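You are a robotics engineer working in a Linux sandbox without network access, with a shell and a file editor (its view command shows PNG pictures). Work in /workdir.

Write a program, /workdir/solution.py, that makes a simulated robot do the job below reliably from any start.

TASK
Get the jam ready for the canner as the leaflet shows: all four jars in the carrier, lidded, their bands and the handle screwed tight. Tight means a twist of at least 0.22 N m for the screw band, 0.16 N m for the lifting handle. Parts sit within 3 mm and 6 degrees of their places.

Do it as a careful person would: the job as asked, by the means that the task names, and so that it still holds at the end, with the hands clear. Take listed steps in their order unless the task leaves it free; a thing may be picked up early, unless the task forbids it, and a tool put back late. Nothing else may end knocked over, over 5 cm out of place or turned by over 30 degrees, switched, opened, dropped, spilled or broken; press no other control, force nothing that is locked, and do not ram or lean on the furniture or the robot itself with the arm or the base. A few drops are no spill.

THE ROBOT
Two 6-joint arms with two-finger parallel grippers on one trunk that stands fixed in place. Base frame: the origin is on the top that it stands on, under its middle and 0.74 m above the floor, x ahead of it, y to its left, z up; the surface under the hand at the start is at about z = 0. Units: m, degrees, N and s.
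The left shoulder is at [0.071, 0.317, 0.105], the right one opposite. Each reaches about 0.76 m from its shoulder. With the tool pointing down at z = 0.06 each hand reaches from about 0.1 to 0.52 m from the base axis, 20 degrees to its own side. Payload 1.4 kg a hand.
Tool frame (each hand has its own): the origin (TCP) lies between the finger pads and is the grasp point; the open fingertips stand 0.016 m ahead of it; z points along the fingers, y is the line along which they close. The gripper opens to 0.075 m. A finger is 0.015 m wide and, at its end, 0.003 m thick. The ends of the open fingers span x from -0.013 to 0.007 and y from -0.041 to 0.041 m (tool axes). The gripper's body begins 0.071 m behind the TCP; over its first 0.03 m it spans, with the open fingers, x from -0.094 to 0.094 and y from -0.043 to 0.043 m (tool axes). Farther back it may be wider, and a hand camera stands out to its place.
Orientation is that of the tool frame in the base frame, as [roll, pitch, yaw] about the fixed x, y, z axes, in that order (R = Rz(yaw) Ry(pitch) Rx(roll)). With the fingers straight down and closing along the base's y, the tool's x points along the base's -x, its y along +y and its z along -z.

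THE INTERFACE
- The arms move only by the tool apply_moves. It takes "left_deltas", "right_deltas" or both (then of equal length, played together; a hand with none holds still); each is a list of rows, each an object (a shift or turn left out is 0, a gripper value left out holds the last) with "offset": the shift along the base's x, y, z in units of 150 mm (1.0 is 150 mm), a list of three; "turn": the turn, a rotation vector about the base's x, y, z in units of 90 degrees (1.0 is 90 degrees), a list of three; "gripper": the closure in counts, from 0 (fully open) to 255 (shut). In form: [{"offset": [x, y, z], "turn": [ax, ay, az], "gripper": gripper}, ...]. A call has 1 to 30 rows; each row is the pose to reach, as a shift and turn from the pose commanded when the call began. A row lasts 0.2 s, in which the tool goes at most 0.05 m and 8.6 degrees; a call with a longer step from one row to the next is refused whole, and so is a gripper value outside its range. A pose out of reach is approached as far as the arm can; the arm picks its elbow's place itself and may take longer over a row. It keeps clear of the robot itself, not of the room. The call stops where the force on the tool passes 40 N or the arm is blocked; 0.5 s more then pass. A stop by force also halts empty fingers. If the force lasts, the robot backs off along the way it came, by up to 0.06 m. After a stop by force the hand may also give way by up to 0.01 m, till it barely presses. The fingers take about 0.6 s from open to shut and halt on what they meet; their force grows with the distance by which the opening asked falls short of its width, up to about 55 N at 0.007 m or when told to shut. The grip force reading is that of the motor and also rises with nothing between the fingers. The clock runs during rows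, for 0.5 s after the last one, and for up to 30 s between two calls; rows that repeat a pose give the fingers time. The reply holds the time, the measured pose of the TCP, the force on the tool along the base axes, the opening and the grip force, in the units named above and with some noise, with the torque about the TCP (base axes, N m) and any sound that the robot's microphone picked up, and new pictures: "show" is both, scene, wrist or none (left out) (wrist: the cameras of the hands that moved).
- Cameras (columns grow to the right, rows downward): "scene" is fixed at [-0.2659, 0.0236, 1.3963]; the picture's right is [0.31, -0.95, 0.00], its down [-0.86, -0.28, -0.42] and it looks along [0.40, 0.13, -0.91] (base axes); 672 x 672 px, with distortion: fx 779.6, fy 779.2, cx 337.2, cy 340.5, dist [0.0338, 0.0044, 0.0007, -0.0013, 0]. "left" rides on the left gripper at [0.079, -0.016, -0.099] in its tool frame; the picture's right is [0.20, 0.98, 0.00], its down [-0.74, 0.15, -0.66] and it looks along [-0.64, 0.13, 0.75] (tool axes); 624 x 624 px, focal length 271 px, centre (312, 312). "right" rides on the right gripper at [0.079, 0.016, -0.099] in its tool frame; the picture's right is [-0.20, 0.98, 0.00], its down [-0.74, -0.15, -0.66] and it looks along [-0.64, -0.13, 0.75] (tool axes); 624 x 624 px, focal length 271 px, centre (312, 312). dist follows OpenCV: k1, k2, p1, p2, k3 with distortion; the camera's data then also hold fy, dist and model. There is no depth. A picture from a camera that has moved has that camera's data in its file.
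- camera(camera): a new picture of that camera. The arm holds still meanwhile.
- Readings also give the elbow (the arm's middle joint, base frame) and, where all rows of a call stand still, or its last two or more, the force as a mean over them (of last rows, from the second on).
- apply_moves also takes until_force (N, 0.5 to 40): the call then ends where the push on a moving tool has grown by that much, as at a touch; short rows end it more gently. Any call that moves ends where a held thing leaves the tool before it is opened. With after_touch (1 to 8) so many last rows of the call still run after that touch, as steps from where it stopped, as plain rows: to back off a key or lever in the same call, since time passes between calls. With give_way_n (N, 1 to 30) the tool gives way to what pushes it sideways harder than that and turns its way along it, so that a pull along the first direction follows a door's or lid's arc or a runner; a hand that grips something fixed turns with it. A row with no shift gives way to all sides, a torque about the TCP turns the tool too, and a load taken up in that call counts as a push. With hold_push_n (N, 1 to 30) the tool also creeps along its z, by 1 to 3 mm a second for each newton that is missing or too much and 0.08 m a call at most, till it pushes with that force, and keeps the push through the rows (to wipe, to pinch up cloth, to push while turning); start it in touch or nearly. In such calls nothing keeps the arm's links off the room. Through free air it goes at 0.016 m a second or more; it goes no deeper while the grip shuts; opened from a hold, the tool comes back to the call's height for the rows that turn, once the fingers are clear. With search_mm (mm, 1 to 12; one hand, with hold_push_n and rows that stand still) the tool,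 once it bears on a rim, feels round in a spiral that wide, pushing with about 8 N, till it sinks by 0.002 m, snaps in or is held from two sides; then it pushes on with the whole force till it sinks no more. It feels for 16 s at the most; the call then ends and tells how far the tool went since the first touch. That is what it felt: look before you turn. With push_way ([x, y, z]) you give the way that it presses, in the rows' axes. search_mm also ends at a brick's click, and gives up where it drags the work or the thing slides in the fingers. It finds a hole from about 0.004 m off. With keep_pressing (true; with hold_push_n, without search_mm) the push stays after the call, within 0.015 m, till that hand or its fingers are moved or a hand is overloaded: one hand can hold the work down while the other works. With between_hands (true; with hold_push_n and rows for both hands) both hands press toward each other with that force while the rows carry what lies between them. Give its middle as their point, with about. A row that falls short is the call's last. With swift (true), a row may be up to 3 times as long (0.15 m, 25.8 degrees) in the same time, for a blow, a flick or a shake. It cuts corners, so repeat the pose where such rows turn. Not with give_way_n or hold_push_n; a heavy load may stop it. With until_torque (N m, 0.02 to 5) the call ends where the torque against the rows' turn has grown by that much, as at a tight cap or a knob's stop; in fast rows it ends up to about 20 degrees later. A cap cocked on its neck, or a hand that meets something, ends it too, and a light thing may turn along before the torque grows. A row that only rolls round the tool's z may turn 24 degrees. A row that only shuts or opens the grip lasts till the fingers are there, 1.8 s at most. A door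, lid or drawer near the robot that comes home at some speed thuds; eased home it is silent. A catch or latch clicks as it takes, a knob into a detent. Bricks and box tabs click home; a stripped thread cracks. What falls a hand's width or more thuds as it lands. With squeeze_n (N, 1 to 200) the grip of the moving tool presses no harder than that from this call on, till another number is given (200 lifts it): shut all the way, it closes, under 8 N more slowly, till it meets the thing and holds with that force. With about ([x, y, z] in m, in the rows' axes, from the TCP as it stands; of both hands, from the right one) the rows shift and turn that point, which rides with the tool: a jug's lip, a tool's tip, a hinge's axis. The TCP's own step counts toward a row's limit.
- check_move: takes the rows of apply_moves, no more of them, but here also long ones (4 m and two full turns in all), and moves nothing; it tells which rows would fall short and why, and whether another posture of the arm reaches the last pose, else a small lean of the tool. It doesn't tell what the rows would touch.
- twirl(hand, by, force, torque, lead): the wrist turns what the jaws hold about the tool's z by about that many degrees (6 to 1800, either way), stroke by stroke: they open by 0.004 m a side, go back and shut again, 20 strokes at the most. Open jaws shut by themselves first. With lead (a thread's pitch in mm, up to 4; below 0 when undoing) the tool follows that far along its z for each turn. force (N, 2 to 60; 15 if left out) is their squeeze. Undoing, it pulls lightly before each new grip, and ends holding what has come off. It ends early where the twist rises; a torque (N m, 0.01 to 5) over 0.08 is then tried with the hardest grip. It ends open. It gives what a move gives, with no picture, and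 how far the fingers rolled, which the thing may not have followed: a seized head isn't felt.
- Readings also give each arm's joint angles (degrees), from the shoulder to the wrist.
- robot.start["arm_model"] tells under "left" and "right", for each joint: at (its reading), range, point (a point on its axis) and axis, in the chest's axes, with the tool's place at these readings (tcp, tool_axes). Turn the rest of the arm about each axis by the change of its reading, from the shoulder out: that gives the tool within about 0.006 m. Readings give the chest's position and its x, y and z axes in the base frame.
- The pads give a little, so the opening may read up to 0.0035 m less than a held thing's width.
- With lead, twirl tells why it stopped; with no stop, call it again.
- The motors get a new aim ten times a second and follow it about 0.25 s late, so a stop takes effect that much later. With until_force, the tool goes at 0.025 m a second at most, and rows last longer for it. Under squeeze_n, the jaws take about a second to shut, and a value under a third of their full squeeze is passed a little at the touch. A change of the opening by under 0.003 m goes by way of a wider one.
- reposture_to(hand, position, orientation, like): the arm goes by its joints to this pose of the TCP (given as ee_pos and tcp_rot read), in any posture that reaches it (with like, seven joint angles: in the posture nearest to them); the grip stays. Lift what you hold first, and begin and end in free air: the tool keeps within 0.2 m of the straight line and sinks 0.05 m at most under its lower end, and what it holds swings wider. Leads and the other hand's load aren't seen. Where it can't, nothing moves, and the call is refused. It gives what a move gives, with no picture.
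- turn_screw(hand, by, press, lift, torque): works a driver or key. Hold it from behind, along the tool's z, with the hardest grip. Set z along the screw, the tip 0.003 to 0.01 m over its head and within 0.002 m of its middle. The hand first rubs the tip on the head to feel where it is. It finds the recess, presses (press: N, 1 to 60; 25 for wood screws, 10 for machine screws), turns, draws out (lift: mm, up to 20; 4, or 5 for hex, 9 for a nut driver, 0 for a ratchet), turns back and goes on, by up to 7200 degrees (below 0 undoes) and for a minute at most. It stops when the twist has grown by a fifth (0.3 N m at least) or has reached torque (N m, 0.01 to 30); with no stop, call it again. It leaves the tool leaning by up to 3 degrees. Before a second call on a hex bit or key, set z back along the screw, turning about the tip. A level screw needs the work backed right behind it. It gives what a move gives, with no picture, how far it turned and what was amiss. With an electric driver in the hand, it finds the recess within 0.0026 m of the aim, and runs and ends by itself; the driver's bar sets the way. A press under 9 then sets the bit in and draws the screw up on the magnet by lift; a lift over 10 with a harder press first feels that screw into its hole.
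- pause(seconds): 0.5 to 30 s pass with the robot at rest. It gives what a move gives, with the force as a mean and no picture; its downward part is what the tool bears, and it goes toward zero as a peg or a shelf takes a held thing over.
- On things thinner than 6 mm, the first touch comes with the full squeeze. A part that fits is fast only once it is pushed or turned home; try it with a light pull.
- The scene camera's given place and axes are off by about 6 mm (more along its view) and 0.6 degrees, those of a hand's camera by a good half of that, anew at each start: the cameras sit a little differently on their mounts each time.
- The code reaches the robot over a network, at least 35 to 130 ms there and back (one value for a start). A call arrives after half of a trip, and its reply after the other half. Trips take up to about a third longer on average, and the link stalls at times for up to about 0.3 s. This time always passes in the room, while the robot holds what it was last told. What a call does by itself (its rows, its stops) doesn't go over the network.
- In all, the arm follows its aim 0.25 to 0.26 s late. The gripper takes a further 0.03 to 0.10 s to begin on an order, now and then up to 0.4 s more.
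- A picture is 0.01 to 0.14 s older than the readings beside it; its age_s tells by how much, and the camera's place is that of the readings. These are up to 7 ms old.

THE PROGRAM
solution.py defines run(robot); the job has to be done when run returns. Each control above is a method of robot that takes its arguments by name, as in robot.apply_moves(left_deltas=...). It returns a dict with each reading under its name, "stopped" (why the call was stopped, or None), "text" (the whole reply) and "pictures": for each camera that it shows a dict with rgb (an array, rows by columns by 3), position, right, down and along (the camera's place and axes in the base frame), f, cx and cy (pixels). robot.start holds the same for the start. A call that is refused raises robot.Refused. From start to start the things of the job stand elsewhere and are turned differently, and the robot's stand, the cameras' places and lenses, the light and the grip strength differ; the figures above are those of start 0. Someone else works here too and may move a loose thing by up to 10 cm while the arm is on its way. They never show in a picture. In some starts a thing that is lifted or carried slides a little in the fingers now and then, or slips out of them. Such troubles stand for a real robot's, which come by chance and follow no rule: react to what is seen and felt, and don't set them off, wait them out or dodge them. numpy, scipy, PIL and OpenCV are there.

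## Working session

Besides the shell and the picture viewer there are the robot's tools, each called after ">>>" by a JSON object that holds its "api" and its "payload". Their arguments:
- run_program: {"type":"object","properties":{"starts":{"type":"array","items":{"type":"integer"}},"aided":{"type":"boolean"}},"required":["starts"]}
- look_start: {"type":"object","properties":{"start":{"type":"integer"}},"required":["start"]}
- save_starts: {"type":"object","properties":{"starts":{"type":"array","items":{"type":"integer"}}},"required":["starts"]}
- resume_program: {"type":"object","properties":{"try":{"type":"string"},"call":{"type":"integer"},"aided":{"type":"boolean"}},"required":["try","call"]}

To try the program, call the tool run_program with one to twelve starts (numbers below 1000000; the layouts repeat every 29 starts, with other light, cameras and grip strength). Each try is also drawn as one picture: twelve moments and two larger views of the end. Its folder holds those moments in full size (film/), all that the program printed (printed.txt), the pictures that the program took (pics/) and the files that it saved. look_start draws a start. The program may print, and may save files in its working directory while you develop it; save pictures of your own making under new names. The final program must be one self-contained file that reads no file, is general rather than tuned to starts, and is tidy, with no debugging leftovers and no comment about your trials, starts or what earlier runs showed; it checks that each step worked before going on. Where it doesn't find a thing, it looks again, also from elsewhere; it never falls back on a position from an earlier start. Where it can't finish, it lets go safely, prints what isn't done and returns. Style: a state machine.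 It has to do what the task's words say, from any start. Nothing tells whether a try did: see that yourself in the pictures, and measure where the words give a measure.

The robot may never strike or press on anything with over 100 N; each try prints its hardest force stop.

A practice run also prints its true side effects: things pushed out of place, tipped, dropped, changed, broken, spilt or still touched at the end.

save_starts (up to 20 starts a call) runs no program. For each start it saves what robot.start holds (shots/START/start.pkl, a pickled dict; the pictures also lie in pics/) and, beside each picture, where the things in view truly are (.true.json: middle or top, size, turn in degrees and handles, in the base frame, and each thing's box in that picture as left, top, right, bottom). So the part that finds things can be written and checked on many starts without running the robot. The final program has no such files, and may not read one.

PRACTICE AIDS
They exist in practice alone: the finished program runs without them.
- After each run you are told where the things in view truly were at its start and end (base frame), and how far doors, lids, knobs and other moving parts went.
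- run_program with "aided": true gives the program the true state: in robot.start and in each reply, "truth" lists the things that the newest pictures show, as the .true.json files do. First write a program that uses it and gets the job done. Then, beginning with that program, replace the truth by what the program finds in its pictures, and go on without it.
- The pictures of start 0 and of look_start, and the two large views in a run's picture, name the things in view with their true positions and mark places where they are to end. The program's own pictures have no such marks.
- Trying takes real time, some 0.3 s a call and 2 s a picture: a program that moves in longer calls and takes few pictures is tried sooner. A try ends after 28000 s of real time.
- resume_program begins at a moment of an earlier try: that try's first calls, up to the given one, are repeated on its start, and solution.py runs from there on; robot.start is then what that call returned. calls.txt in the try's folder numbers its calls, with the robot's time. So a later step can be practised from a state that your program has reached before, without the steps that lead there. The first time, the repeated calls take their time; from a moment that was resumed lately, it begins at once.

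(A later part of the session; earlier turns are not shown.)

View /tmp/m0.png

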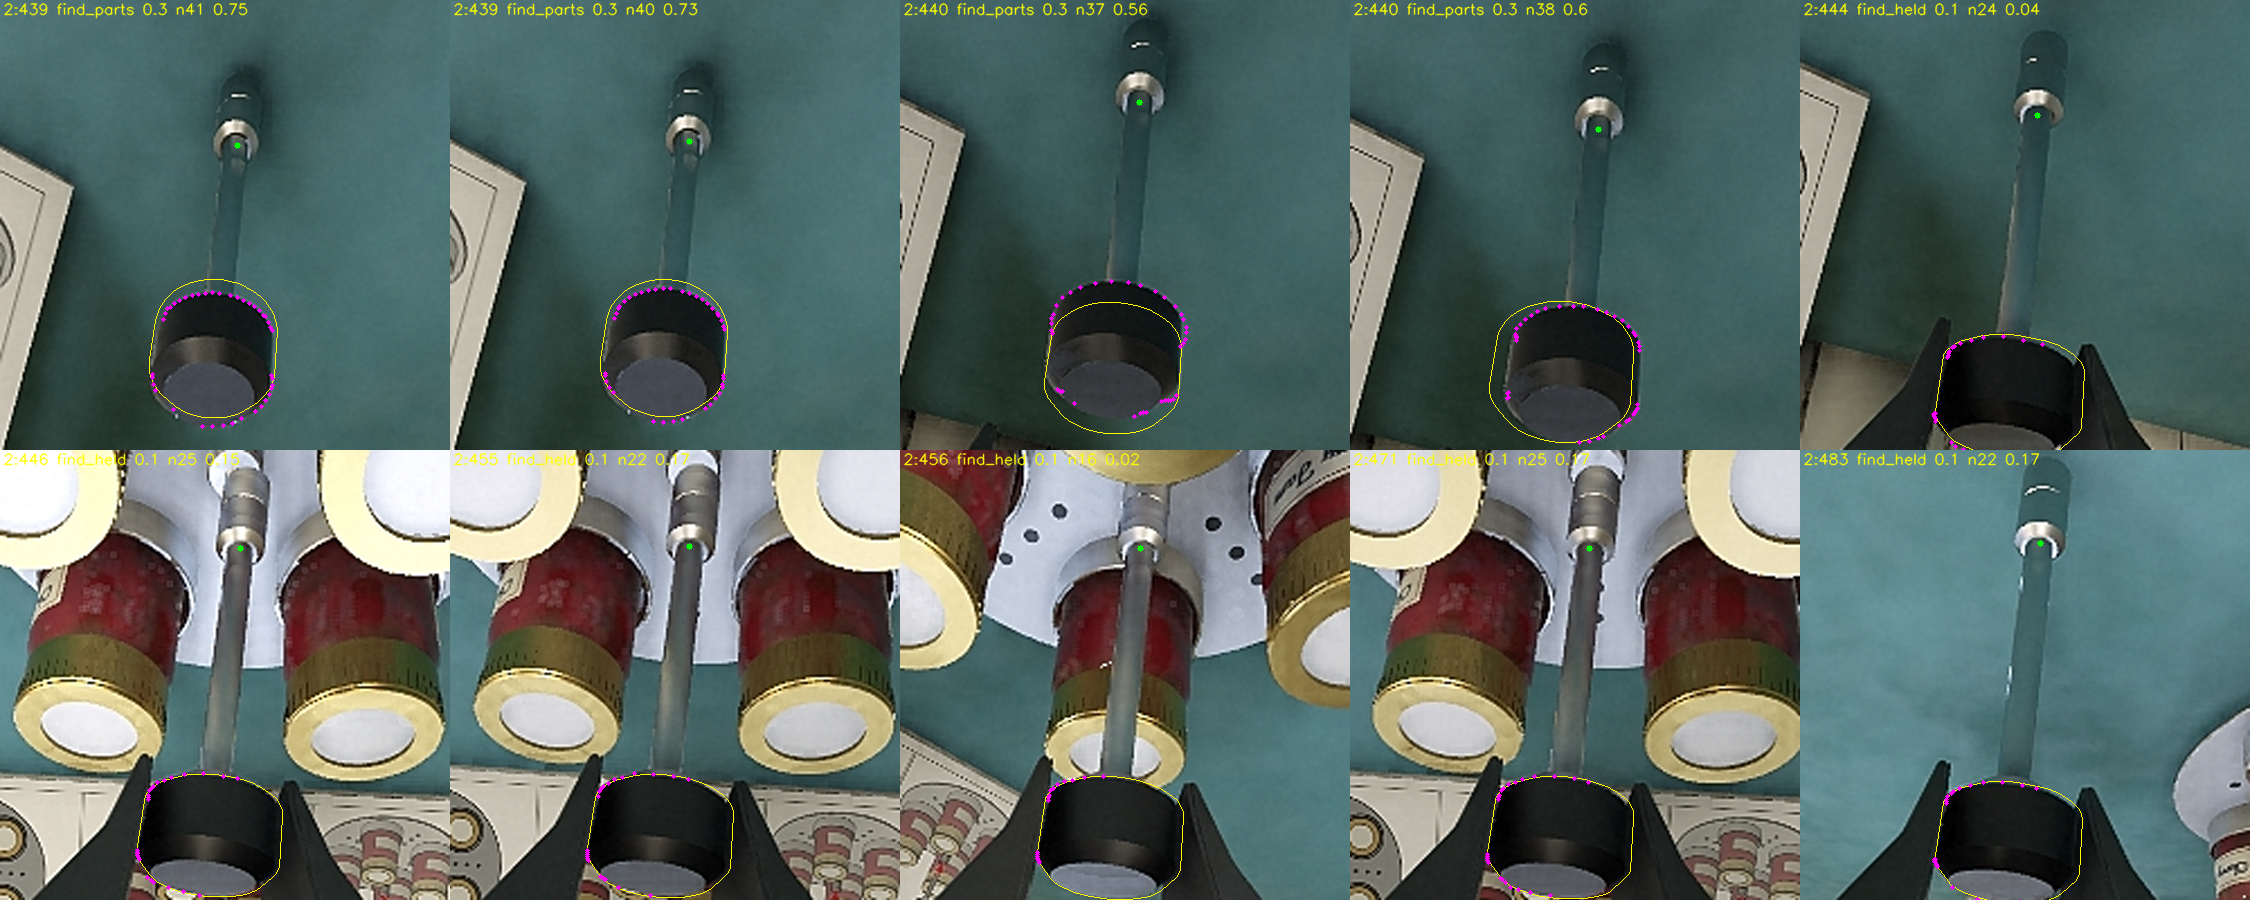

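```bash
cd /workdir/dev; wc -l s/*; cat s/a_geom* s/a2_kinds*
```

```text
   57 s/a2_kinds.py
  139 s/a_geom.py
  178 s/b_arm.py
  199 s/c_view.py
  208 s/d_world.py
  306 s/e_plan.py
  351 s/f_job.py
 1438 total
"""Get the jam ready for the canner: jars into the carrier, lids on, bands and handle screwed tight.

The hand cameras find the parts and, on the carrier's pattern of dots, the errors of the arms.
A state machine then fetches one part after another, places it, screws it on and checks it.
Lengths are in metres, angles in radians, forces in newtons.
"""
from collections import Counter
from dataclasses import dataclass, replace
from itertools import product

import cv2
import numpy as np
from scipy.spatial.transform import Rotation

rad, deg, norm = np.radians, np.degrees, np.linalg.norm
UP = np.array([0.0, 0.0, 1.0])
DOWN = np.diag([-1.0, 1.0, -1.0])


# ---------------------------------------------------------------- geometry (single values or arrays of them)

def about(axis, angle):
    """The rotation about the base's x (0), y (1) or z (2)."""
    i, j = (axis + 1) % 3, (axis + 2) % 3
    matrix = np.zeros(np.shape(angle) + (3, 3))
    matrix[..., axis, axis] = 1
    matrix[..., i, i] = matrix[..., j, j] = np.cos(angle)
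    matrix[..., j, i], matrix[..., i, j] = np.sin(angle), -np.sin(angle)
    return matrix


def rot(vector):
    return Rotation.from_rotvec(np.array(vector, float)).as_matrix()


def rotvec(matrix):
    return Rotation.from_matrix(matrix).as_rotvec()


def undo(matrix):
    return np.swapaxes(matrix, -1, -2)


def apply(matrix, vector):
    return (matrix @ np.asarray(vector)[..., None])[..., 0]


def vector(x, y, z):
    return np.stack(np.broadcast_arrays(x, y, z), -1).astype(float)


def at(point, z):
    return vector(point[..., 0], point[..., 1], z)


def polar(radius, angle, z=0.0):
    return vector(radius * np.cos(angle), radius * np.sin(angle), z)


def bearing(point):
    return np.arctan2(point[..., 1], point[..., 0])


def span(point):
    return np.hypot(point[..., 0], point[..., 1])


def wrap(angle):
    return (angle + np.pi) % (2 * np.pi) - np.pi


def attitude(heading, lean):
    """Tool axes with a level line of closing, the fingers leaning toward the heading."""
    return about(2, heading) @ about(1, -np.asarray(lean)) @ DOWN


def heading_and_lean(axes):
    heading = bearing(axes[..., 1]) - np.pi / 2
    return heading, np.arctan2((axes[..., 2] * polar(1, heading)).sum(-1), -axes[..., 2, 2])


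# ---------------------------------------------------------------- the arms' build

LOW, HIGH = rad([-148, -88, 2, -88, -88, -118]), rad([148, 118, 175, 88, 88, 118])
BACKLASH = rad([0.16, 0.05, 0.05, 0.05, 0.05, 0.05])
STIFFNESS = np.array([80.0, 80.0, 80.0, 10.0, 10.0, 10.0])
MOST_STRAIN = rad([8.6, 8.6, 8.6, 26, 26, 26])    # an aim farther beyond a joint's angle counts as a block
WRIST = np.array([0.044, 0.0, 0.1663])
FULL_OPENING = 0.075


def chain(base, q):
    """Shoulder, elbow, forearm's end, wrist and TCP, and the tool's axes, for joint angles q."""
    axes = about(2, q[..., 0])
    shoulder = base + axes @ [0.02, 0, 0.105]
    axes = axes @ about(1, q[..., 1])
    elbow = shoulder + axes[..., 2] * 0.264
    axes = axes @ about(1, q[..., 2] - np.pi / 2)
    forearm = elbow + axes @ [0.245, 0, 0.06]
    axes = axes @ about(1, q[..., 3] - np.pi / 2)
    wrist = forearm - axes[..., 2] * 0.074
    axes = axes @ about(0, q[..., 4]) @ about(2, q[..., 5]) @ DOWN
    return (shoulder, elbow, forearm, wrist, wrist + axes @ WRIST), axes


def forward(base, q):
    points, axes = chain(base, q)
    return points[-1], axes


def inverse(base, position, axes):
    """Joint angles for a tool pose; not a number where it is too far."""
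    wrist = position - axes @ WRIST - base
    swing = bearing(wrist)
    local = about(2, -swing) @ axes @ DOWN
    pitch = np.arctan2(local[..., 0, 2], local[..., 2, 2])
    out, up = span(wrist) - 0.02 + 0.074 * np.sin(pitch), wrist[..., 2] - 0.105 + 0.074 * np.cos(pitch)
    upper, lower = 0.264, np.hypot(0.245, 0.06)
    cosine = (out ** 2 + up ** 2 - upper ** 2 - lower ** 2) / (2 * upper * lower)
    bend = np.arccos(np.where(abs(cosine) > 1, np.nan, cosine))
    shoulder = np.arctan2(out, up) - np.arctan2(lower * np.sin(bend), upper + lower * np.cos(bend))
    elbow = bend + np.arctan2(0.06, 0.245)
    return np.stack([swing, shoulder, elbow, np.pi + pitch - shoulder - elbow,
                     np.arcsin(np.clip(-local[..., 1, 2], -1, 1)), np.arctan2(local[..., 1, 0], local[..., 1, 1])], -1)


def friction_lag(base, q, way):
    """How far each joint trails an aim that goes that way; the shoulder lifts the harder the farther the arm is out."""
    _, elbow, _, wrist, _ = chain(base, q)[0]
    lifting = max(0.75 + 3.5 * (span(wrist - base) + span(elbow - base) / 2 - 0.3), 0.4)
    return rad([0.27, lifting if way[1] < 0 else 0.66, 0.7, 0.65, 0.63, 0.63])


def margin(q):
    """Degrees left to the nearest joint limit or to a stretched elbow."""
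    left = np.minimum(np.minimum(q - LOW, HIGH - q).min(-1), (q[..., 2] - rad(22)) / 2)
    return np.nan_to_num(deg(left), nan=-99.0)


# ---------------------------------------------------------------- the things of the job

@dataclass(frozen=True)
class Thread:
    """How a part is screwed on."""
    pitch: float
    free_run: float     # the turn that ends shortly before it seats
    press: float        # while it runs freely
    firm_press: float   # for the last twist, when this press and ...
    side: float         # ... this push against the pocket's wall keep what is below from turning along
    tight: float        # how much the twist must rise over that of the free run


@dataclass(frozen=True)
class Kind:
    """A round thing. Heights count from its foot."""
    name: str
    rings: tuple            # (radius, height) of the circles that make its outline
    colour: str
    contrast: tuple         # weights of red, green and blue that set it off from what lies behind it
    backdrop: tuple = ("table",)
    cover: float = 0        # the least share of its top that shows its colour
    grip_height: float = 0  # where the pads take it ...
    pad: float = 0          # ... and with which part, counted from the TCP toward the fingertips
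    squeeze: float = 0
    weight: float = 0
    entry: float = 0        # the height of its foot on the carrier where it begins to engage ...
    rest: float = 0         # ... where it comes to rest ...
    home: float = 0         # ... and where it is at the end
    thread: Thread = None

    @property
    def radius(self):
        return max(radius for radius, _ in self.rings)

    @property
    def height(self):
        return max(height for _, height in self.rings)


CARRIER = Kind("carrier", ((0.1045, 0.0017), (0.1045, 0.0037)), "grey", (1, -0.5, -0.5))
JAR = Kind("jar", ((0.0258, 0.002), (0.0267, 0.050), (0.0225, 0.070)), "red", (1, -1, 0), ("table", "wood"),
           cover=0.35, grip_height=0.044, pad=0.004, squeeze=30, weight=1.5, entry=0.022, rest=0.005, home=0.005)
LID = Kind("lid", ((0.022, 0.0078), (0.022, 0.0142)), "white", (0.5, 0.2, 0),
           cover=0.65, grip_height=0.012, pad=0.0125, squeeze=15, entry=0.075, rest=0.0695, home=0.0695)
BAND = Kind("band", ((0.0255, 0.0), (0.0258, 0.0195), (0.0245, 0.021)), "gold", (0.5, 0.5, -1),
            cover=0.25, grip_height=0.013, pad=0.008, squeeze=20, entry=0.0845, rest=0.0705, home=0.065,
            thread=Thread(0.004, rad(430), press=20, firm_press=28, side=21, tight=0.22))
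HANDLE = Kind("handle", ((0.016, 0.1075), (0.016, 0.1205), (0.013, 0.124)), "black", (0, -0.6, 0), ("table", "wood", "red"),
              cover=0.4, grip_height=0.113, pad=0.004, squeeze=30, entry=0.026, rest=0.022, home=0.018,
              thread=Thread(0.001, rad(1380), press=10, firm_press=14, side=0, tight=0.18))
PARTS = (JAR, LID, BAND, HANDLE)
POCKET_CIRCLE, POCKET_TOP = 0.066, 0.022
DOTS = np.array([polar(radius, k * np.pi / 2, 0.005) for k in range(4) for radius in (0.040, 0.056, 0.072)])
LEAFLET_WIDTH, LEAFLET_HEIGHT, LEAFLET_LEAN = 0.42, 0.27, rad(22)
```

```bash
cd /workdir/dev; cat s/b_arm*
```

```text
class Trouble(Exception):
    """A step didn't work."""


class Belief:
    """An extended Kalman filter over the arms' errors and the places of things."""

    def __init__(self):
        self.x, self.cov = np.zeros(0), np.zeros((0, 0))

    def add(self, values, sigmas):
        index = np.arange(len(self.x), len(self.x) + len(values))
        self.x = np.r_[self.x, values]
        self.cov = np.pad(self.cov, (0, len(values)))
        self.reset(index, values, sigmas)
        return index

    def reset(self, index, values, sigmas):
        self.x[index] = values
        self.cov[index, :] = self.cov[:, index] = 0
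        self.loosen(index, sigmas)

    def loosen(self, index, sigmas):
        self.cov[index, index] += np.square(sigmas)

    def update(self, index, residual, gate=np.inf, play=0.0):
        """Fit residual(states), scaled to unit noise, unless that takes a step of over `gate` sigmas.

        With play, the states may have changed by that much since they were last fitted.
        """
        x, cov, probes = self.x, self.cov.copy(), np.vstack([np.zeros(len(self.x)), 1e-6 * np.eye(len(self.x))[index]])
        cov[index, index] += np.square(play)
        for _ in range(4):
            r = residual(x + probes)
            jac = (r[1:] - r[0]).T / 1e-6
            cross = cov[:, index] @ jac.T
            weight = np.linalg.inv(jac @ cross[index] + np.eye(len(jac)))
            pull = weight @ (jac @ (x - self.x)[index] - r[0])
            x = self.x + cross @ pull
        if not pull @ jac @ (x - self.x)[index] <= gate ** 2:
            return False
        cov -= cross @ weight @ cross.T
        self.x, self.cov = x, (cov + cov.T) / 2
        return True


class Arm:
    """One arm: where it truly is, given its readings and their estimated errors, and how to move it."""

    def __init__(self, robot, name, belief):
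        self.robot, self.name, self.belief = robot, name, belief
        self.side = 1 if name == "left" else -1
        self.base = np.array([0.06, 0.3 * self.side, 0.0])
        self.home = inverse(self.base, np.array([0.398, 0.295 * self.side, 0.12]), DOWN)
        self.q, self.slack, self.wrench = None, np.zeros(6), np.zeros(6)
        self.read(robot.start)
        self.aim, self.table_colour = self.q, np.float32([100, 139, 134])
        position, axes = forward(self.base, self.q)
        picture = robot.start["pictures"][name]
        self.mount = (axes.T @ (picture["position"] - position),
                      axes.T @ np.array([picture["right"], picture["down"], picture["along"]]).T)
        # Joint offsets, a shift of the whole arm, and the camera's shift and turn on its mount.
        self.errors = belief.add(np.zeros(15), np.r_[rad([0.6, 0.6, 0.8, 2.5, 2.5, 4]), [0.003] * 6, rad([0.35] * 3)])
        # What these leave unexplained in the newest picture: a shift and a turn of the hand.
        self.jitter = belief.add(np.zeros(6), np.zeros(6))

    def read(self, reply):
        self.reading = {"position": reply[self.name + "_ee_pos"], "orientation": reply[self.name + "_tcp_rot"],
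                        "like": reply[self.name + "_joint angles"]}
        axes = Rotation.from_euler("xyz", self.reading["orientation"], degrees=True).as_matrix()
        q = inverse(self.base, np.array(self.reading["position"]), axes)
        if self.q is not None:
            self.slack = np.clip(self.slack - (q - self.q) / 2, -BACKLASH, BACKLASH)
        self.q = q
        self.width = reply[self.name + "_grip_width"]
        self.force, self.moment = np.array(reply[self.name + "_ft_force"]), np.array(reply[self.name + "_moment"])
        return reply

    def shift(self, errors):
        return errors[..., 6:9] + forward(self.base, self.home)[0] - forward(self.base, self.home + errors[..., :6])[0]

    def pose(self, q=None, x=None):
        errors = (self.belief.x if x is None else x)[..., self.errors]
        position, axes = forward(self.base, (self.q + self.slack if q is None else q) + errors[..., :6])
        return position + self.shift(errors), axes

    def joints(self, position, axes):
        errors = self.belief.x[self.errors]
        return inverse(self.base, position - self.shift(errors), axes) - errors[:6]

    def jacobian(self, q):
        position, axes = self.pose(q[..., None, :] + 1e-5 * np.vstack([np.zeros(6), np.eye(6)]))
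        turns = (axes @ undo(axes[..., :1, :, :]))[..., [2, 0, 1], [1, 2, 0]]
        return undo(np.concatenate([position - position[..., :1, :], turns], -1)[..., 1:, :]) / 1e-5

    def strain(self, q, wrench):
        """How far beyond q the soft joints must aim for the tool to exert that force and torque."""
        return apply(undo(self.jacobian(q)), wrench) / STIFFNESS if wrench.any() else np.zeros(6)

    def neutral(self):
        """The aim that keeps up the wrench and urges no joint on."""
        return self.q + self.strain(self.q, self.wrench)

    def play(self, aims, show="none", gripper=None, **options):
        """Send joint aims as rows of tool poses."""
        aims = np.clip(aims, LOW, HIGH)
        for first in range(0, len(aims), 22):
            part, (start, axes) = aims[first:first + 22], forward(self.base, self.aim)
            rows = [{"offset": ((p - start) / 0.15).tolist(), "turn": (rotvec(turn @ axes.T) / rad(90)).tolist()}
                    for p, turn in zip(*forward(self.base, part))]
            if gripper is not None:
                rows[-1]["gripper"] = gripper
            reply = self.read(self.robot.apply_moves(**{self.name + "_deltas": rows}, **options,
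                                                     show=show if first + 22 >= len(aims) else "none"))
            self.aim = part[-1]
            if reply["stopped"] or "out of reach" in reply["text"]:
                self.relax()
                raise Trouble(f"the {self.name} arm was stopped: {reply['stopped'] or 'out of reach'}")
        return reply

    def relax(self):
        """Make the pose that the arm is in its aim."""
        self.aim, self.wrench = self.q, np.zeros(6)
        self.read(self.robot.reposture_to(hand=self.name, **self.reading))

    def follow(self, path, wrench=None, hold=2, **options):
        """Go along joint angles, leading each joint by its friction and blending over to a new wrench."""
        if margin(path).min() < -1:
            raise Trouble(f"out of the {self.name} arm's reach")
        wrench = self.wrench if wrench is None else np.asarray(wrench, float)
        lead = self.aim - self.neutral()
        way = np.clip(lead / friction_lag(self.base, self.q, lead), -1, 1)
        aims, last = [self.aim], self.q + self.slack
        for q, part in zip(path, np.arange(1, len(path) + 1) / len(path)):
            moved = abs(q - last) > rad(0.12)
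            way, last = np.where(moved, np.sign(q - last), way), np.where(moved, q, last)
            aim = q + self.strain(q, self.wrench + part * (wrench - self.wrench))
            aim += way * (friction_lag(self.base, q, way) + BACKLASH)
            positions, axes = forward(self.base, np.array([aims[-1], aim]))
            count = int(max(norm(positions[1] - positions[0]) / 0.045, norm(rotvec(axes[1] @ axes[0].T)) / rad(7.8))) + 1
            aims.extend(np.linspace(aims[-1], aim, count + 1)[1:])
        self.wrench = wrench
        return self.play(aims[1:] + aims[-1:] * hold, **options)

    def line(self, position, axes, step=0.015, rows=1, **options):
        start, turn = self.pose()
        twist = rotvec(axes @ turn.T)
        count = max(int(max(norm(position - start) / step, norm(twist) / rad(6))) + 1, rows)
        parts = np.arange(1, count + 1)[:, None] / count
        return self.follow(self.joints(start + parts * (position - start), rot(parts * twist) @ turn), **options)

    def settle(self, position, axes, within):
        """Nudge as few joints as will do till the tool is at this pose; sticking ones get a harder nudge."""
        extra = rad([0.19, 0.2, 0.1, 0.05, 0.02, 0.02])
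        scale = 1 / np.r_[within, rad([1.0, 1.0, 4.0])]
        for _ in range(6):
            now, turn = self.pose()
            error = np.r_[position - now, rotvec(axes @ turn.T)] * scale
            if (abs(error) < [1, 1, 1, 1.5, 1.5, 1.5]).all():
                return
            before, jac = self.q, self.jacobian(self.q) * scale[:, None]
            scatter = ((jac * rad([0.15, 0.3, 0.35, 0.2, 0.13, 0.15])) ** 2).sum(0)
            choices = np.array(list(product((False, True), repeat=6))[1:])
            steps = np.linalg.pinv(jac * choices[:, None]) @ error
            best = (((steps @ jac.T - error) ** 2).sum(1) + choices @ scatter).argmin()
            chosen, step = choices[best], steps[best] * choices[best]
            goal = self.neutral() + chosen * self.slack + step
            nudge = goal + np.sign(step) * (friction_lag(self.base, self.q, step) + extra)
            self.play([self.aim + part * (nudge - self.aim) for part in (0.5, 0.8, 1, 1, 1, 1)] + [goal])
            extra = extra + rad(0.2) * (abs(self.q - before) < 0.3 * abs(step))

    def open(self, width=FULL_OPENING):
        self.play([self.aim], gripper=round(255 * (1 - width / FULL_OPENING)))

    def shut(self, squeeze):
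        self.play([self.neutral()] * 2, gripper=255, squeeze_n=squeeze)
```

```bash
cd /workdir/dev; cat s/c_view* s/d_world*
```

```text
# ---------------------------------------------------------------- seeing

CELL = 0.004
GRID = vector(*np.meshgrid(np.arange(-0.04, 0.8, CELL), np.arange(-0.9, 0.9, CELL), indexing="ij"), 0)
SIDES = polar(1, np.arange(48) * np.pi / 24)[:, :2]
EDGE_SPREAD = 0.35


def finger_corners(width, side):
    """The corners of one finger, in tool axes."""
    return np.array([[x, side * (width / 2 + y), z] for x, z, thickness in
                     ((0.007, 0.016, 0.004), (-0.009, 0.016, 0.004), (0.008, -0.071, 0.025), (-0.094, -0.071, 0.012))
                     for y in (0, thickness)])


def smooth(cells, size):
    return cv2.GaussianBlur(cells, (0, 0), size / CELL)


@dataclass
class Marks:
    """Points of a thing, and for each a line in the picture on which it was seen."""
    points: np.ndarray
    normals: np.ndarray
    offsets: np.ndarray
    noise: float
    on_outline: bool


class View:
    """One picture of a hand camera, with its colours taken against that of the table."""

    def __init__(self, arm, picture):
        self.arm, self.q = arm, arm.q + arm.slack
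        arm.belief.reset(arm.jitter, np.zeros(6), [0.0004] * 3 + [0.0015] * 3)
        self.focal, self.centre = picture["f"], np.array([picture["cx"], picture["cy"]]) - 0.5
        rgb = cv2.GaussianBlur(picture["rgb"].astype(np.float32), (0, 0), 0.7) + 4
        red, green, blue = rgb[::4, ::4].reshape(-1, 3).T
        teal = (green > 1.2 * red) & (blue > 1.15 * red) & (green > 60)
        if teal.mean() > 0.03:
            arm.table_colour = np.array([np.median(channel[teal]) for channel in (red, green, blue)], np.float32)
        self.rgb = rgb / arm.table_colour * np.float32([0.72, 1, 0.98])
        self.clear = self.past_the_hand()
        red, bright, blue = np.moveaxis(np.log(rgb / arm.table_colour), -1, 0)
        red, blue = red - bright, blue - bright
        grey = (red > 0.2) & (red < 0.47) & (abs(blue) < 0.17)
        colours = {"table": (red < 0.19) & (abs(blue) < 0.1) & (bright > -0.9), "red": (red > 0.47) & (blue > -0.22),
                   "gold": (red < 0.55) & (blue < -0.15), "wood": (red > 0.5) & (blue < -0.22),
                   "grey": grey & (bright > -0.6), "white": grey & (bright > 0.1),
                   "black": (red > 0.08) & (red < 0.5) & (abs(blue) < 0.2) & (bright < -0.3)}
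        self.colours = {name: np.float32(mask) * self.clear for name, mask in colours.items()}

    def past_the_hand(self):
        """The pixels that the hand doesn't hide."""
        clear = np.zeros(self.rgb.shape[:2], np.uint8)
        body = self.project(np.array([[0.008, 0.0, -0.064]]), self.arm.mount)[0, 1]
        clear[2:int(body), 2:-2] = 1
        for side in (1, -1):
            hull = cv2.convexHull(np.int32(self.project(finger_corners(self.arm.width, side), self.arm.mount)))
            cv2.fillConvexPoly(clear, hull, 0)
            cv2.polylines(clear, [hull], True, 0, 12)
        return np.float32(clear)

    def tool(self, x):
        position, axes = self.arm.pose(self.q, x)
        return position + x[..., self.arm.jitter[:3]], rot(x[..., self.arm.jitter[3:]]) @ axes

    def camera(self, x=None):
        x = self.arm.belief.x if x is None else x
        (position, axes), errors, (offset, turn) = self.tool(x), x[..., self.arm.errors], self.arm.mount
        return position + apply(axes, offset + errors[..., 9:12]), axes @ rot(errors[..., 12:15]) @ turn

    def project(self, points, camera=None):
        origin, axes = camera or self.camera()
        local = (points - origin[..., None, :]) @ axes
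        return local[..., :2] / np.maximum(local[..., 2:], 1e-3) * self.focal + self.centre

    @staticmethod
    def sample(image, pixels):
        return cv2.remap(image, np.float32(np.clip(pixels, -9, 9999)), None, cv2.INTER_LINEAR)

    def from_above(self, image, height):
        """An image laid out over GRID, as if all that it shows were at that height."""
        return self.sample(image, self.project(GRID + UP * height))

    def share(self, image, point, radius):
        """The mean of an image over a level disc."""
        disc = point + polar(radius * np.sqrt([[0.1], [0.3], [0.5], [0.7], [0.9]]), np.arange(12) * np.pi / 6)
        return self.sample(image, self.project(disc)).mean()

    def hints(self, kind):
        """Places on the table where the picture has a patch of this kind's colour and size."""
        mask = np.uint8(self.colours[kind.colour])
        cv2.drawContours(mask, cv2.findContours(mask, cv2.RETR_EXTERNAL, cv2.CHAIN_APPROX_SIMPLE)[0], -1, 1, cv2.FILLED)
        cells = np.mean([self.from_above(np.float32(mask), height) for _, height in kind.rings], 0)
        middle = smooth(cells, 0.55 * kind.radius)
        score = middle - smooth(cells, 1.3 * kind.radius)
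        peaks = (score == cv2.dilate(score, np.ones((9, 9)))) & (middle > 0.3) & (score > 0.1)
        return GRID[peaks][np.argsort(-score[peaks])]

    def trace(self, kind, foot, axes=np.eye(3), reach=0.3):
        """Follow the outline of a thing that is about there.

        Gives its marks and the share of the whole outline that was seen against its backdrop, or None.
        """
        rings = np.vstack([polar(radius, np.arange(96) * np.pi / 48, height) for radius, height in kind.rings])
        pixels = self.project(foot + rings @ axes.T)
        outermost = (pixels @ SIDES.T).argmax(0)
        points, pixels = rings[outermost], pixels[outermost]
        size = np.ptp(pixels, axis=0).min() / 2
        if not 5 < size < 260:
            return None
        channel = self.rgb @ np.float32(kind.contrast)
        shape = np.c_[SIDES, np.ones(len(SIDES))]
        for steps in (int(np.clip(reach * size, 4, 14)), 3):
            along = np.arange(-2 * steps - 4, 2 * steps + 5)
            rays = pixels[:, None] + along[:, None] * SIDES[:, None]
            values = self.sample(channel, rays)
            drop = (np.roll(values, 1, 1) - np.roll(values, -1, 1)) * (self.sample(self.clear, rays) > 0.99)
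            drop[:, [0, -1]] = 0
            moves = np.array(list(product(range(-steps, steps + 1), range(-steps, steps + 1),
                                          range(-steps // 2, steps // 2 + 1))))
            columns = np.int32(np.round(moves @ shape.T)) - along[0]
            move = moves[np.clip(drop, 0, 0.2)[np.arange(len(SIDES)), columns].sum(1).argmax()]
            ways = shape @ move
            pixels = pixels + move[:2] + move[2] * SIDES
        peak = np.where(abs(along - ways[:, None]) < 2.2, drop, -1).argmax(1).clip(1, len(along) - 2)
        before, top, after = (drop[np.arange(len(SIDES)), peak + k] for k in (-1, 0, 1))
        found = (top > 0.05) & (top >= np.maximum(before, after)) & (before != 0) & (after != 0)
        gaps = along[peak] + (after - before) / np.maximum(2 * (2 * top - before - after), 1e-6) - ways
        shape = np.c_[shape, SIDES[:, 0] * SIDES[:, 1], SIDES[:, 0] ** 2 - SIDES[:, 1] ** 2]
        for limit in (1.2, 0.8):
            if found.sum() < 12:
                return None
            found &= abs(gaps - shape @ np.linalg.lstsq(shape[found], gaps[found], rcond=0.05)[0]) < limit
        pixels = pixels + gaps[:, None] * SIDES
        behind = sum(self.sample(self.colours[name], (pixels + 4 * SIDES)[None])[0] for name in kind.backdrop)
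        return Marks(points[found], SIDES[found], (pixels * SIDES).sum(1)[found], 0.7, True), (found & (behind > 0.5)).mean()

    def collar(self, foot, axes):
        """The mark of the bright collar between socket and shaft, of a handle that is about there; or None."""
        facing = bearing(axes.T @ (self.camera()[0] - foot))
        shifts = np.array(list(product(np.arange(-16, 16.1, 0.5), repeat=2)))

        def steps(*sides):
            first, second = (self.sample(self.rgb[..., 0], self.project(foot + side.reshape(-1, 3) @ axes.T) + shifts[:, None])
                             for side in sides)
            return np.tanh(4 * np.log(first / second))

        arc, flanks = facing + rad(np.arange(-60, 61, 15)), facing + rad([[-90], [90]])
        rims = np.minimum(steps(polar(0.0063, arc, 0.022), polar(0.007, arc, 0.0195)).mean(1),
                          steps(polar(0.0047, arc, 0.0233), polar(0.0035, arc, 0.0255)).mean(1))
        radii, heights = np.repeat([0.007, 0.004], 6), np.r_[np.linspace(0.008, 0.02, 6), np.linspace(0.03, 0.05, 6)]
        scores = rims + 2 * abs(steps(polar(radii - 0.0006, flanks, heights), polar(radii + 0.0006, flanks, heights))).mean(1)
        if rims[scores.argmax()] < 0.25:
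            return None
        middle = np.array([[0, 0, 0.022]] * 2)
        return Marks(middle, np.eye(2), self.project(foot + middle @ axes.T)[0] + shifts[scores.argmax()], 0.6, False)

    def misses(self, marks, foot, axes, camera, spread):
        """How far the marks of a thing at this pose lie off their lines; its outline seems wider by `spread` pixels."""
        pixels = self.project(foot[..., None, :] + marks.points @ undo(axes), camera)
        return ((pixels * marks.normals).sum(-1) + spread * marks.on_outline - marks.offsets) / marks.noise

    def measure(self, kind, foot):
        """How far a thing is shifted and tilted from standing at that place, or None if it isn't seen."""
        traced = self.trace(kind, foot)
        if traced is None or len(traced[0].points) < 20:
            return None
        fit, camera, middle = Belief(), self.camera(), UP * kind.grip_height
        index = fit.add(np.zeros(7), np.r_[[0.005] * 3, rad([5, 5, 0]), EDGE_SPREAD])
        fit.update(index, lambda x: self.misses(traced[0], foot + middle + x[:, :3] - rot(x[:, 3:6]) @ middle,
                                                rot(x[:, 3:6]), camera, x[:, 6:]))
        return fit.x[:3], norm(fit.x[3:5])

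    def crooked(self, kind, foot):
        measured = self.measure(kind, foot)
        return measured is not None and (norm(measured[0]) > 0.004 or measured[1] > rad(6))

    def shows(self, kind, foot):
        """Whether the colour of this kind is where a thing standing there would have it."""
        return self.share(self.colours[kind.colour], foot + UP * kind.grip_height, kind.radius) > kind.cover

    def spots(self):
        """The middles of small dark spots."""
        grey = self.rgb.mean(2)
        dark = 1 - grey / cv2.morphologyEx(grey, cv2.MORPH_CLOSE, cv2.getStructuringElement(cv2.MORPH_ELLIPSE, (23, 23)))
        _, labels, stats, _ = cv2.connectedComponentsWithStats(np.uint8((dark > 0.3) * self.clear))
        middles = []
        for label, (x, y, width, height, area) in enumerate(stats):
            if 4 < area < 300 and area > 0.55 * width * height and max(width, height) < 2.5 * min(width, height):
                box = np.s_[y - 2:y + height + 2, x - 2:x + width + 2]
                spot = np.uint8(labels[box] == label)
                weights = np.clip(dark[box] / (dark[box] * spot).max() - 0.2, 0, 0.6) * cv2.dilate(spot, np.ones((3, 3)))
                sums = cv2.moments(weights)
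                middles.append((sums["m10"] / sums["m00"] + x - 2, sums["m01"] / sums["m00"] + y - 2))
        return np.array(middles).reshape(-1, 2)


# ---------------------------------------------------------------- what stands where

CREEP = np.array([0.002, 0.002, rad(1.5)])    # how far the carrier may shift and turn under the work
ARM_PLAY = np.r_[rad([0.05, 0.1, 0.1, 0.2, 0.2, 0.2]), [0.0015] * 3, np.zeros(6)]


@dataclass(eq=False)
class Thing:
    """A loose part that stands at this level."""
    kind: Kind
    index: np.ndarray
    level: float = 0.0
    clearest: float = 0.0
    seen_in: View = None


class World:
    """The map of the table, kept up to date from the pictures."""

    def __init__(self, robot):
        self.belief = Belief()
        self.arms = [Arm(robot, name, self.belief) for name in ("left", "right")]
        self.carrier = self.belief.add(np.zeros(3), [1.0, 1.0, 1.0])   # x, y and turn
        self.grip = self.belief.add(np.zeros(6), np.zeros(6))          # the held part's place and turn in the hand
        self.spread = self.belief.add([0.0], [0.0])
        self.carrier_seen_in = self.held = self.leaflet = None
        self.attuned = set()    # the arms that have seen the carrier's dots
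        self.loose, self.seated = [], {kind: set() for kind in PARTS}
        self.bare, self.paper = np.zeros(GRID.shape[:2], bool), np.zeros(GRID.shape[:2], bool)

    def foot(self, thing):
        return at(self.belief.x[thing.index], thing.level)

    def centre(self):
        return at(self.belief.x[self.carrier], 0)

    def seat(self, kind, number):
        """The point on the table under a part's place on the carrier."""
        turn = self.belief.x[self.carrier[2]] + (2 * number + 1) * np.pi / 4
        return self.centre() + polar(0 if kind is HANDLE else POCKET_CIRCLE, turn)

    def empty_seats(self, kind):
        return [number for number in range(1 if kind is HANDLE else 4) if number not in self.seated[kind]]

    def missing(self):
        """How many parts are neither seated nor known on the table."""
        return sum(max(len(self.empty_seats(kind)) - len(self.parts(kind)), 0) for kind in PARTS)

    def parts(self, kind):
        return [thing for thing in self.loose if thing.kind is kind]

    def forget(self, thing):
        self.loose = [other for other in self.loose if other is not thing]

    def fit(self, view, marks, index, pose, play=None):
        """Take in the marks of a thing whose pose(states) rests on the states at index.

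        With play they are beyond doubt: if they don't fit, the thing has crept by that much or the arm is a little off.
        """
        def residual(x):
            return view.misses(marks, *pose(x), view.camera(x), x[:, self.spread])

        self.belief.reset(self.spread, 0.0, EDGE_SPREAD)
        index = np.r_[view.arm.errors, view.arm.jitter, self.spread, index]
        return (self.belief.update(index, residual, gate=5) or play is not None
                and self.belief.update(index, residual, gate=4, play=np.r_[ARM_PLAY, np.zeros(6), EDGE_SPREAD, play]))

    def fit_standing(self, view, marks, index, play=None):
        return self.fit(view, marks, index, lambda x: (at(x[:, index], 0), np.eye(3)), play)

    def find_carrier(self, view):
        """By its dots if this arm has found them there before; else by its outline first."""
        spots = view.spots()
        if view.arm in self.attuned and self.fit_dots(view, self.match_dots(view, spots, np.zeros(1), 14)[0], 3):
            return
        known = [self.centre()] if self.carrier_seen_in else []
        traces = [(*traced, foot) for foot in known + list(view.hints(CARRIER)) if (traced := view.trace(CARRIER, foot))]
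        if not traces:
            return
        marks, share, foot = max(traces, key=lambda trace: trace[1])
        if not (known and share > 0.25 and self.fit_standing(view, marks, self.carrier[:2], CREEP[:2] if share > 0.5 else None)):
            if share < 0.5:
                return
            self.belief.reset(self.carrier, np.r_[foot[:2], self.belief.x[self.carrier[2]]], [0.05, 0.05, 1.0])
            self.fit_standing(view, marks, self.carrier[:2])
            self.attuned.clear()
        self.carrier_seen_in = view
        marks, change = self.match_dots(view, spots, rad(np.arange(-45, 45, 0.5)), 3)
        if len(marks.points) >= 2 * 5:
            if not self.attuned:
                self.belief.reset(self.carrier[2:], self.belief.x[self.carrier[2]] + change, rad(30))
            self.fit_dots(view, marks, 5)

    def match_dots(self, view, spots, changes, reach):
        """Lay the pattern over the spots, turned by one of the changes and shifted by up to `reach` pixels."""
        pattern = self.centre() + DOTS @ undo(about(2, self.belief.x[self.carrier[2]] + changes))
        ways = np.vstack([spots, [-99, -99]]) - view.project(pattern)[:, :, None]
        trials = np.vstack([np.argwhere(norm(ways, axis=-1) < reach), [0, 0, -1]])
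        gaps = norm(ways[trials[:, 0]] - ways[tuple(trials.T)][:, None, None], axis=-1)[..., :-1]
        best = (np.clip(1 - gaps.min(-1, initial=9) / 4, 0, 1).sum(1) - norm(ways[tuple(trials.T)], axis=1) / 30).argmax()
        dots, matches = np.nonzero(gaps[best] < 3)
        return (Marks(np.repeat(DOTS[dots], 2, 0), np.tile(np.eye(2), (len(dots), 1)), spots[matches].ravel(), 0.3, False),
                changes[trials[best, 0]])

    def fit_dots(self, view, marks, fewest):
        def pose(x):
            return at(x[:, self.carrier], 0), about(2, x[:, self.carrier[2]])

        count = len(marks.points) // 2
        if count < fewest or not self.fit(view, marks, self.carrier, pose, CREEP if count >= 5 else None):
            return False
        self.attuned.add(view.arm)
        self.carrier_seen_in = view
        return True

    def find_parts(self, view, kind):
        known, taken = self.parts(kind), []
        places = [foot for foot in [*map(self.foot, known), *view.hints(kind)]
                  if norm(foot - view.camera()[0]) < 0.5 and span(foot - self.centre()) > CARRIER.radius
                  and min(span(foot), *(span(foot - arm.base) for arm in self.arms)) > 0.07]
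        traces = [(*traced, foot) for foot in places if (traced := view.trace(kind, foot))]
        for marks, share, foot in sorted(traces, key=lambda trace: -trace[1]):
            if share < 0.42 or any(span(foot - other) < 0.055 for other in taken):
                continue
            taken.append(foot)
            marks.noise += 12 * (1 - share) ** 2
            thing = next((thing for thing in known if span(self.foot(thing) - foot) < 0.055), None)
            if thing is None or not self.fit_standing(view, marks, thing.index):
                index = self.belief.add(foot[:2], [0.03, 0.03]) if share > (0.7 if thing else 0.55) else None
                if index is None or not self.fit_standing(view, marks, index, np.zeros(2) if thing else None):
                    continue
                if thing is None:
                    thing = Thing(kind, index)
                    self.loose.append(thing)
                thing.index = index
            thing.clearest, thing.seen_in = max(thing.clearest, share), view

    def map_table(self, view):
        """Note the parts in view, drop those whose place is seen empty, and note where the table is bare."""
        for kind in PARTS:
            self.find_parts(view, kind)
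        origin, table = view.camera()[0], view.colours["table"]
        self.loose = [thing for thing in self.loose if thing.seen_in is view or norm(self.foot(thing) - origin) > 0.45
                      or view.share(table, self.foot(thing) + UP * thing.kind.grip_height, 0.7 * thing.kind.radius) < 0.8]
        near = norm(GRID - origin, axis=-1) < 0.55
        self.bare |= near & (view.from_above(table, 0) > 0.9)
        self.paper |= near & (view.from_above(view.colours["grey"], 0) > 0.9)

    def find_leaflet(self):
        """Fit the leaflet's lower edge: paper behind it, bare table before it and at both ends."""
        signs = np.float32(self.paper & ~self.bare) - self.bare
        offsets = CELL * vector(*np.meshgrid(np.arange(-30, 31), np.arange(-66, 67), indexing="ij"), 0)
        best = 0.3
        for turn in rad(np.arange(-25, 26, 2.5)):
            depth, along, _ = np.moveaxis(offsets @ about(2, turn), -1, 0)
            strip = (abs(depth) < 0.025) & (abs(along) < LEAFLET_WIDTH / 2 + 0.04)
            pattern = np.float32(strip * np.where((depth > 0) & (abs(along) < LEAFLET_WIDTH / 2), 1, -1))
            score = cv2.filter2D(signs, -1, pattern, borderType=cv2.BORDER_CONSTANT) / strip.sum() * (GRID[..., 0] > 0.35)
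            if score.max() > best:
                best, self.leaflet = score.max(), (GRID.reshape(-1, 3)[score.argmax()], turn)

    def take(self, arm, thing):
        """The arm's jaws have closed on this part."""
        position, axes = arm.pose()
        point = axes.T @ (self.foot(thing) + UP * thing.kind.grip_height - position) * [1, 0, 1]
        self.hold(thing.kind, point, heading_and_lean(axes)[1])
        self.forget(thing)

    def hold(self, kind, point, lean):
        """A part is upright between jaws of that lean, with its gripped middle at this point in tool axes."""
        self.belief.reset(self.grip, np.r_[point, 0, lean, 0], np.r_[0.0012, 0.0003, 0.0012, rad([0.6, 0.6, 0])])
        self.held = kind

    def in_hand(self, x=None):
        """The held part's foot and axes in the tool's frame."""
        grip = (self.belief.x if x is None else x)[..., self.grip]
        axes = about(0, grip[..., 3]) @ DOWN @ about(1, grip[..., 4])
        return grip[..., :3] - axes[..., 2] * self.held.grip_height, axes

    def carried(self, position, axes, x=None):
        foot, turn = self.in_hand(x)
        return position + apply(axes, foot), axes @ turn

    def find_held(self, view):
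        """See how the held part sits in the hand; if not as thought, it has slid."""
        def pose(x):
            return self.carried(*view.tool(x), x)

        for slide, reach in ((0.0004, 0.1), (0.005, 0.35)):
            self.belief.loosen(self.grip, [slide, 0, slide, 0, 15 * slide, 0])
            traced = view.trace(self.held, *pose(self.belief.x), reach)
            found = bool(traced) and len(traced[0].points) >= 12 and self.fit(view, traced[0], self.grip, pose)
            if self.held is HANDLE:
                collar = view.collar(*pose(self.belief.x))
                found = bool(collar) and self.fit(view, collar, self.grip, pose)
            if found:
                return True
        return False

    def posts(self, but=None):
        """What stands about, save at one place, as upright cylinders: x, y, radius and height."""
        posts = [(*self.foot(thing)[:2], thing.kind.radius, thing.kind.height) for thing in self.loose]
        posts += [(*self.seat(kind, number)[:2], kind.radius, kind.home + kind.height)
                  for kind in PARTS for number in self.seated[kind]]
        posts = [post for post in posts if but is None or span(np.array(post[:2]) - but[:2]) > 0.01]
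        return np.array(posts + [(0, 0, 0.065, 1), (*self.centre()[:2], CARRIER.radius, POCKET_TOP)])
```

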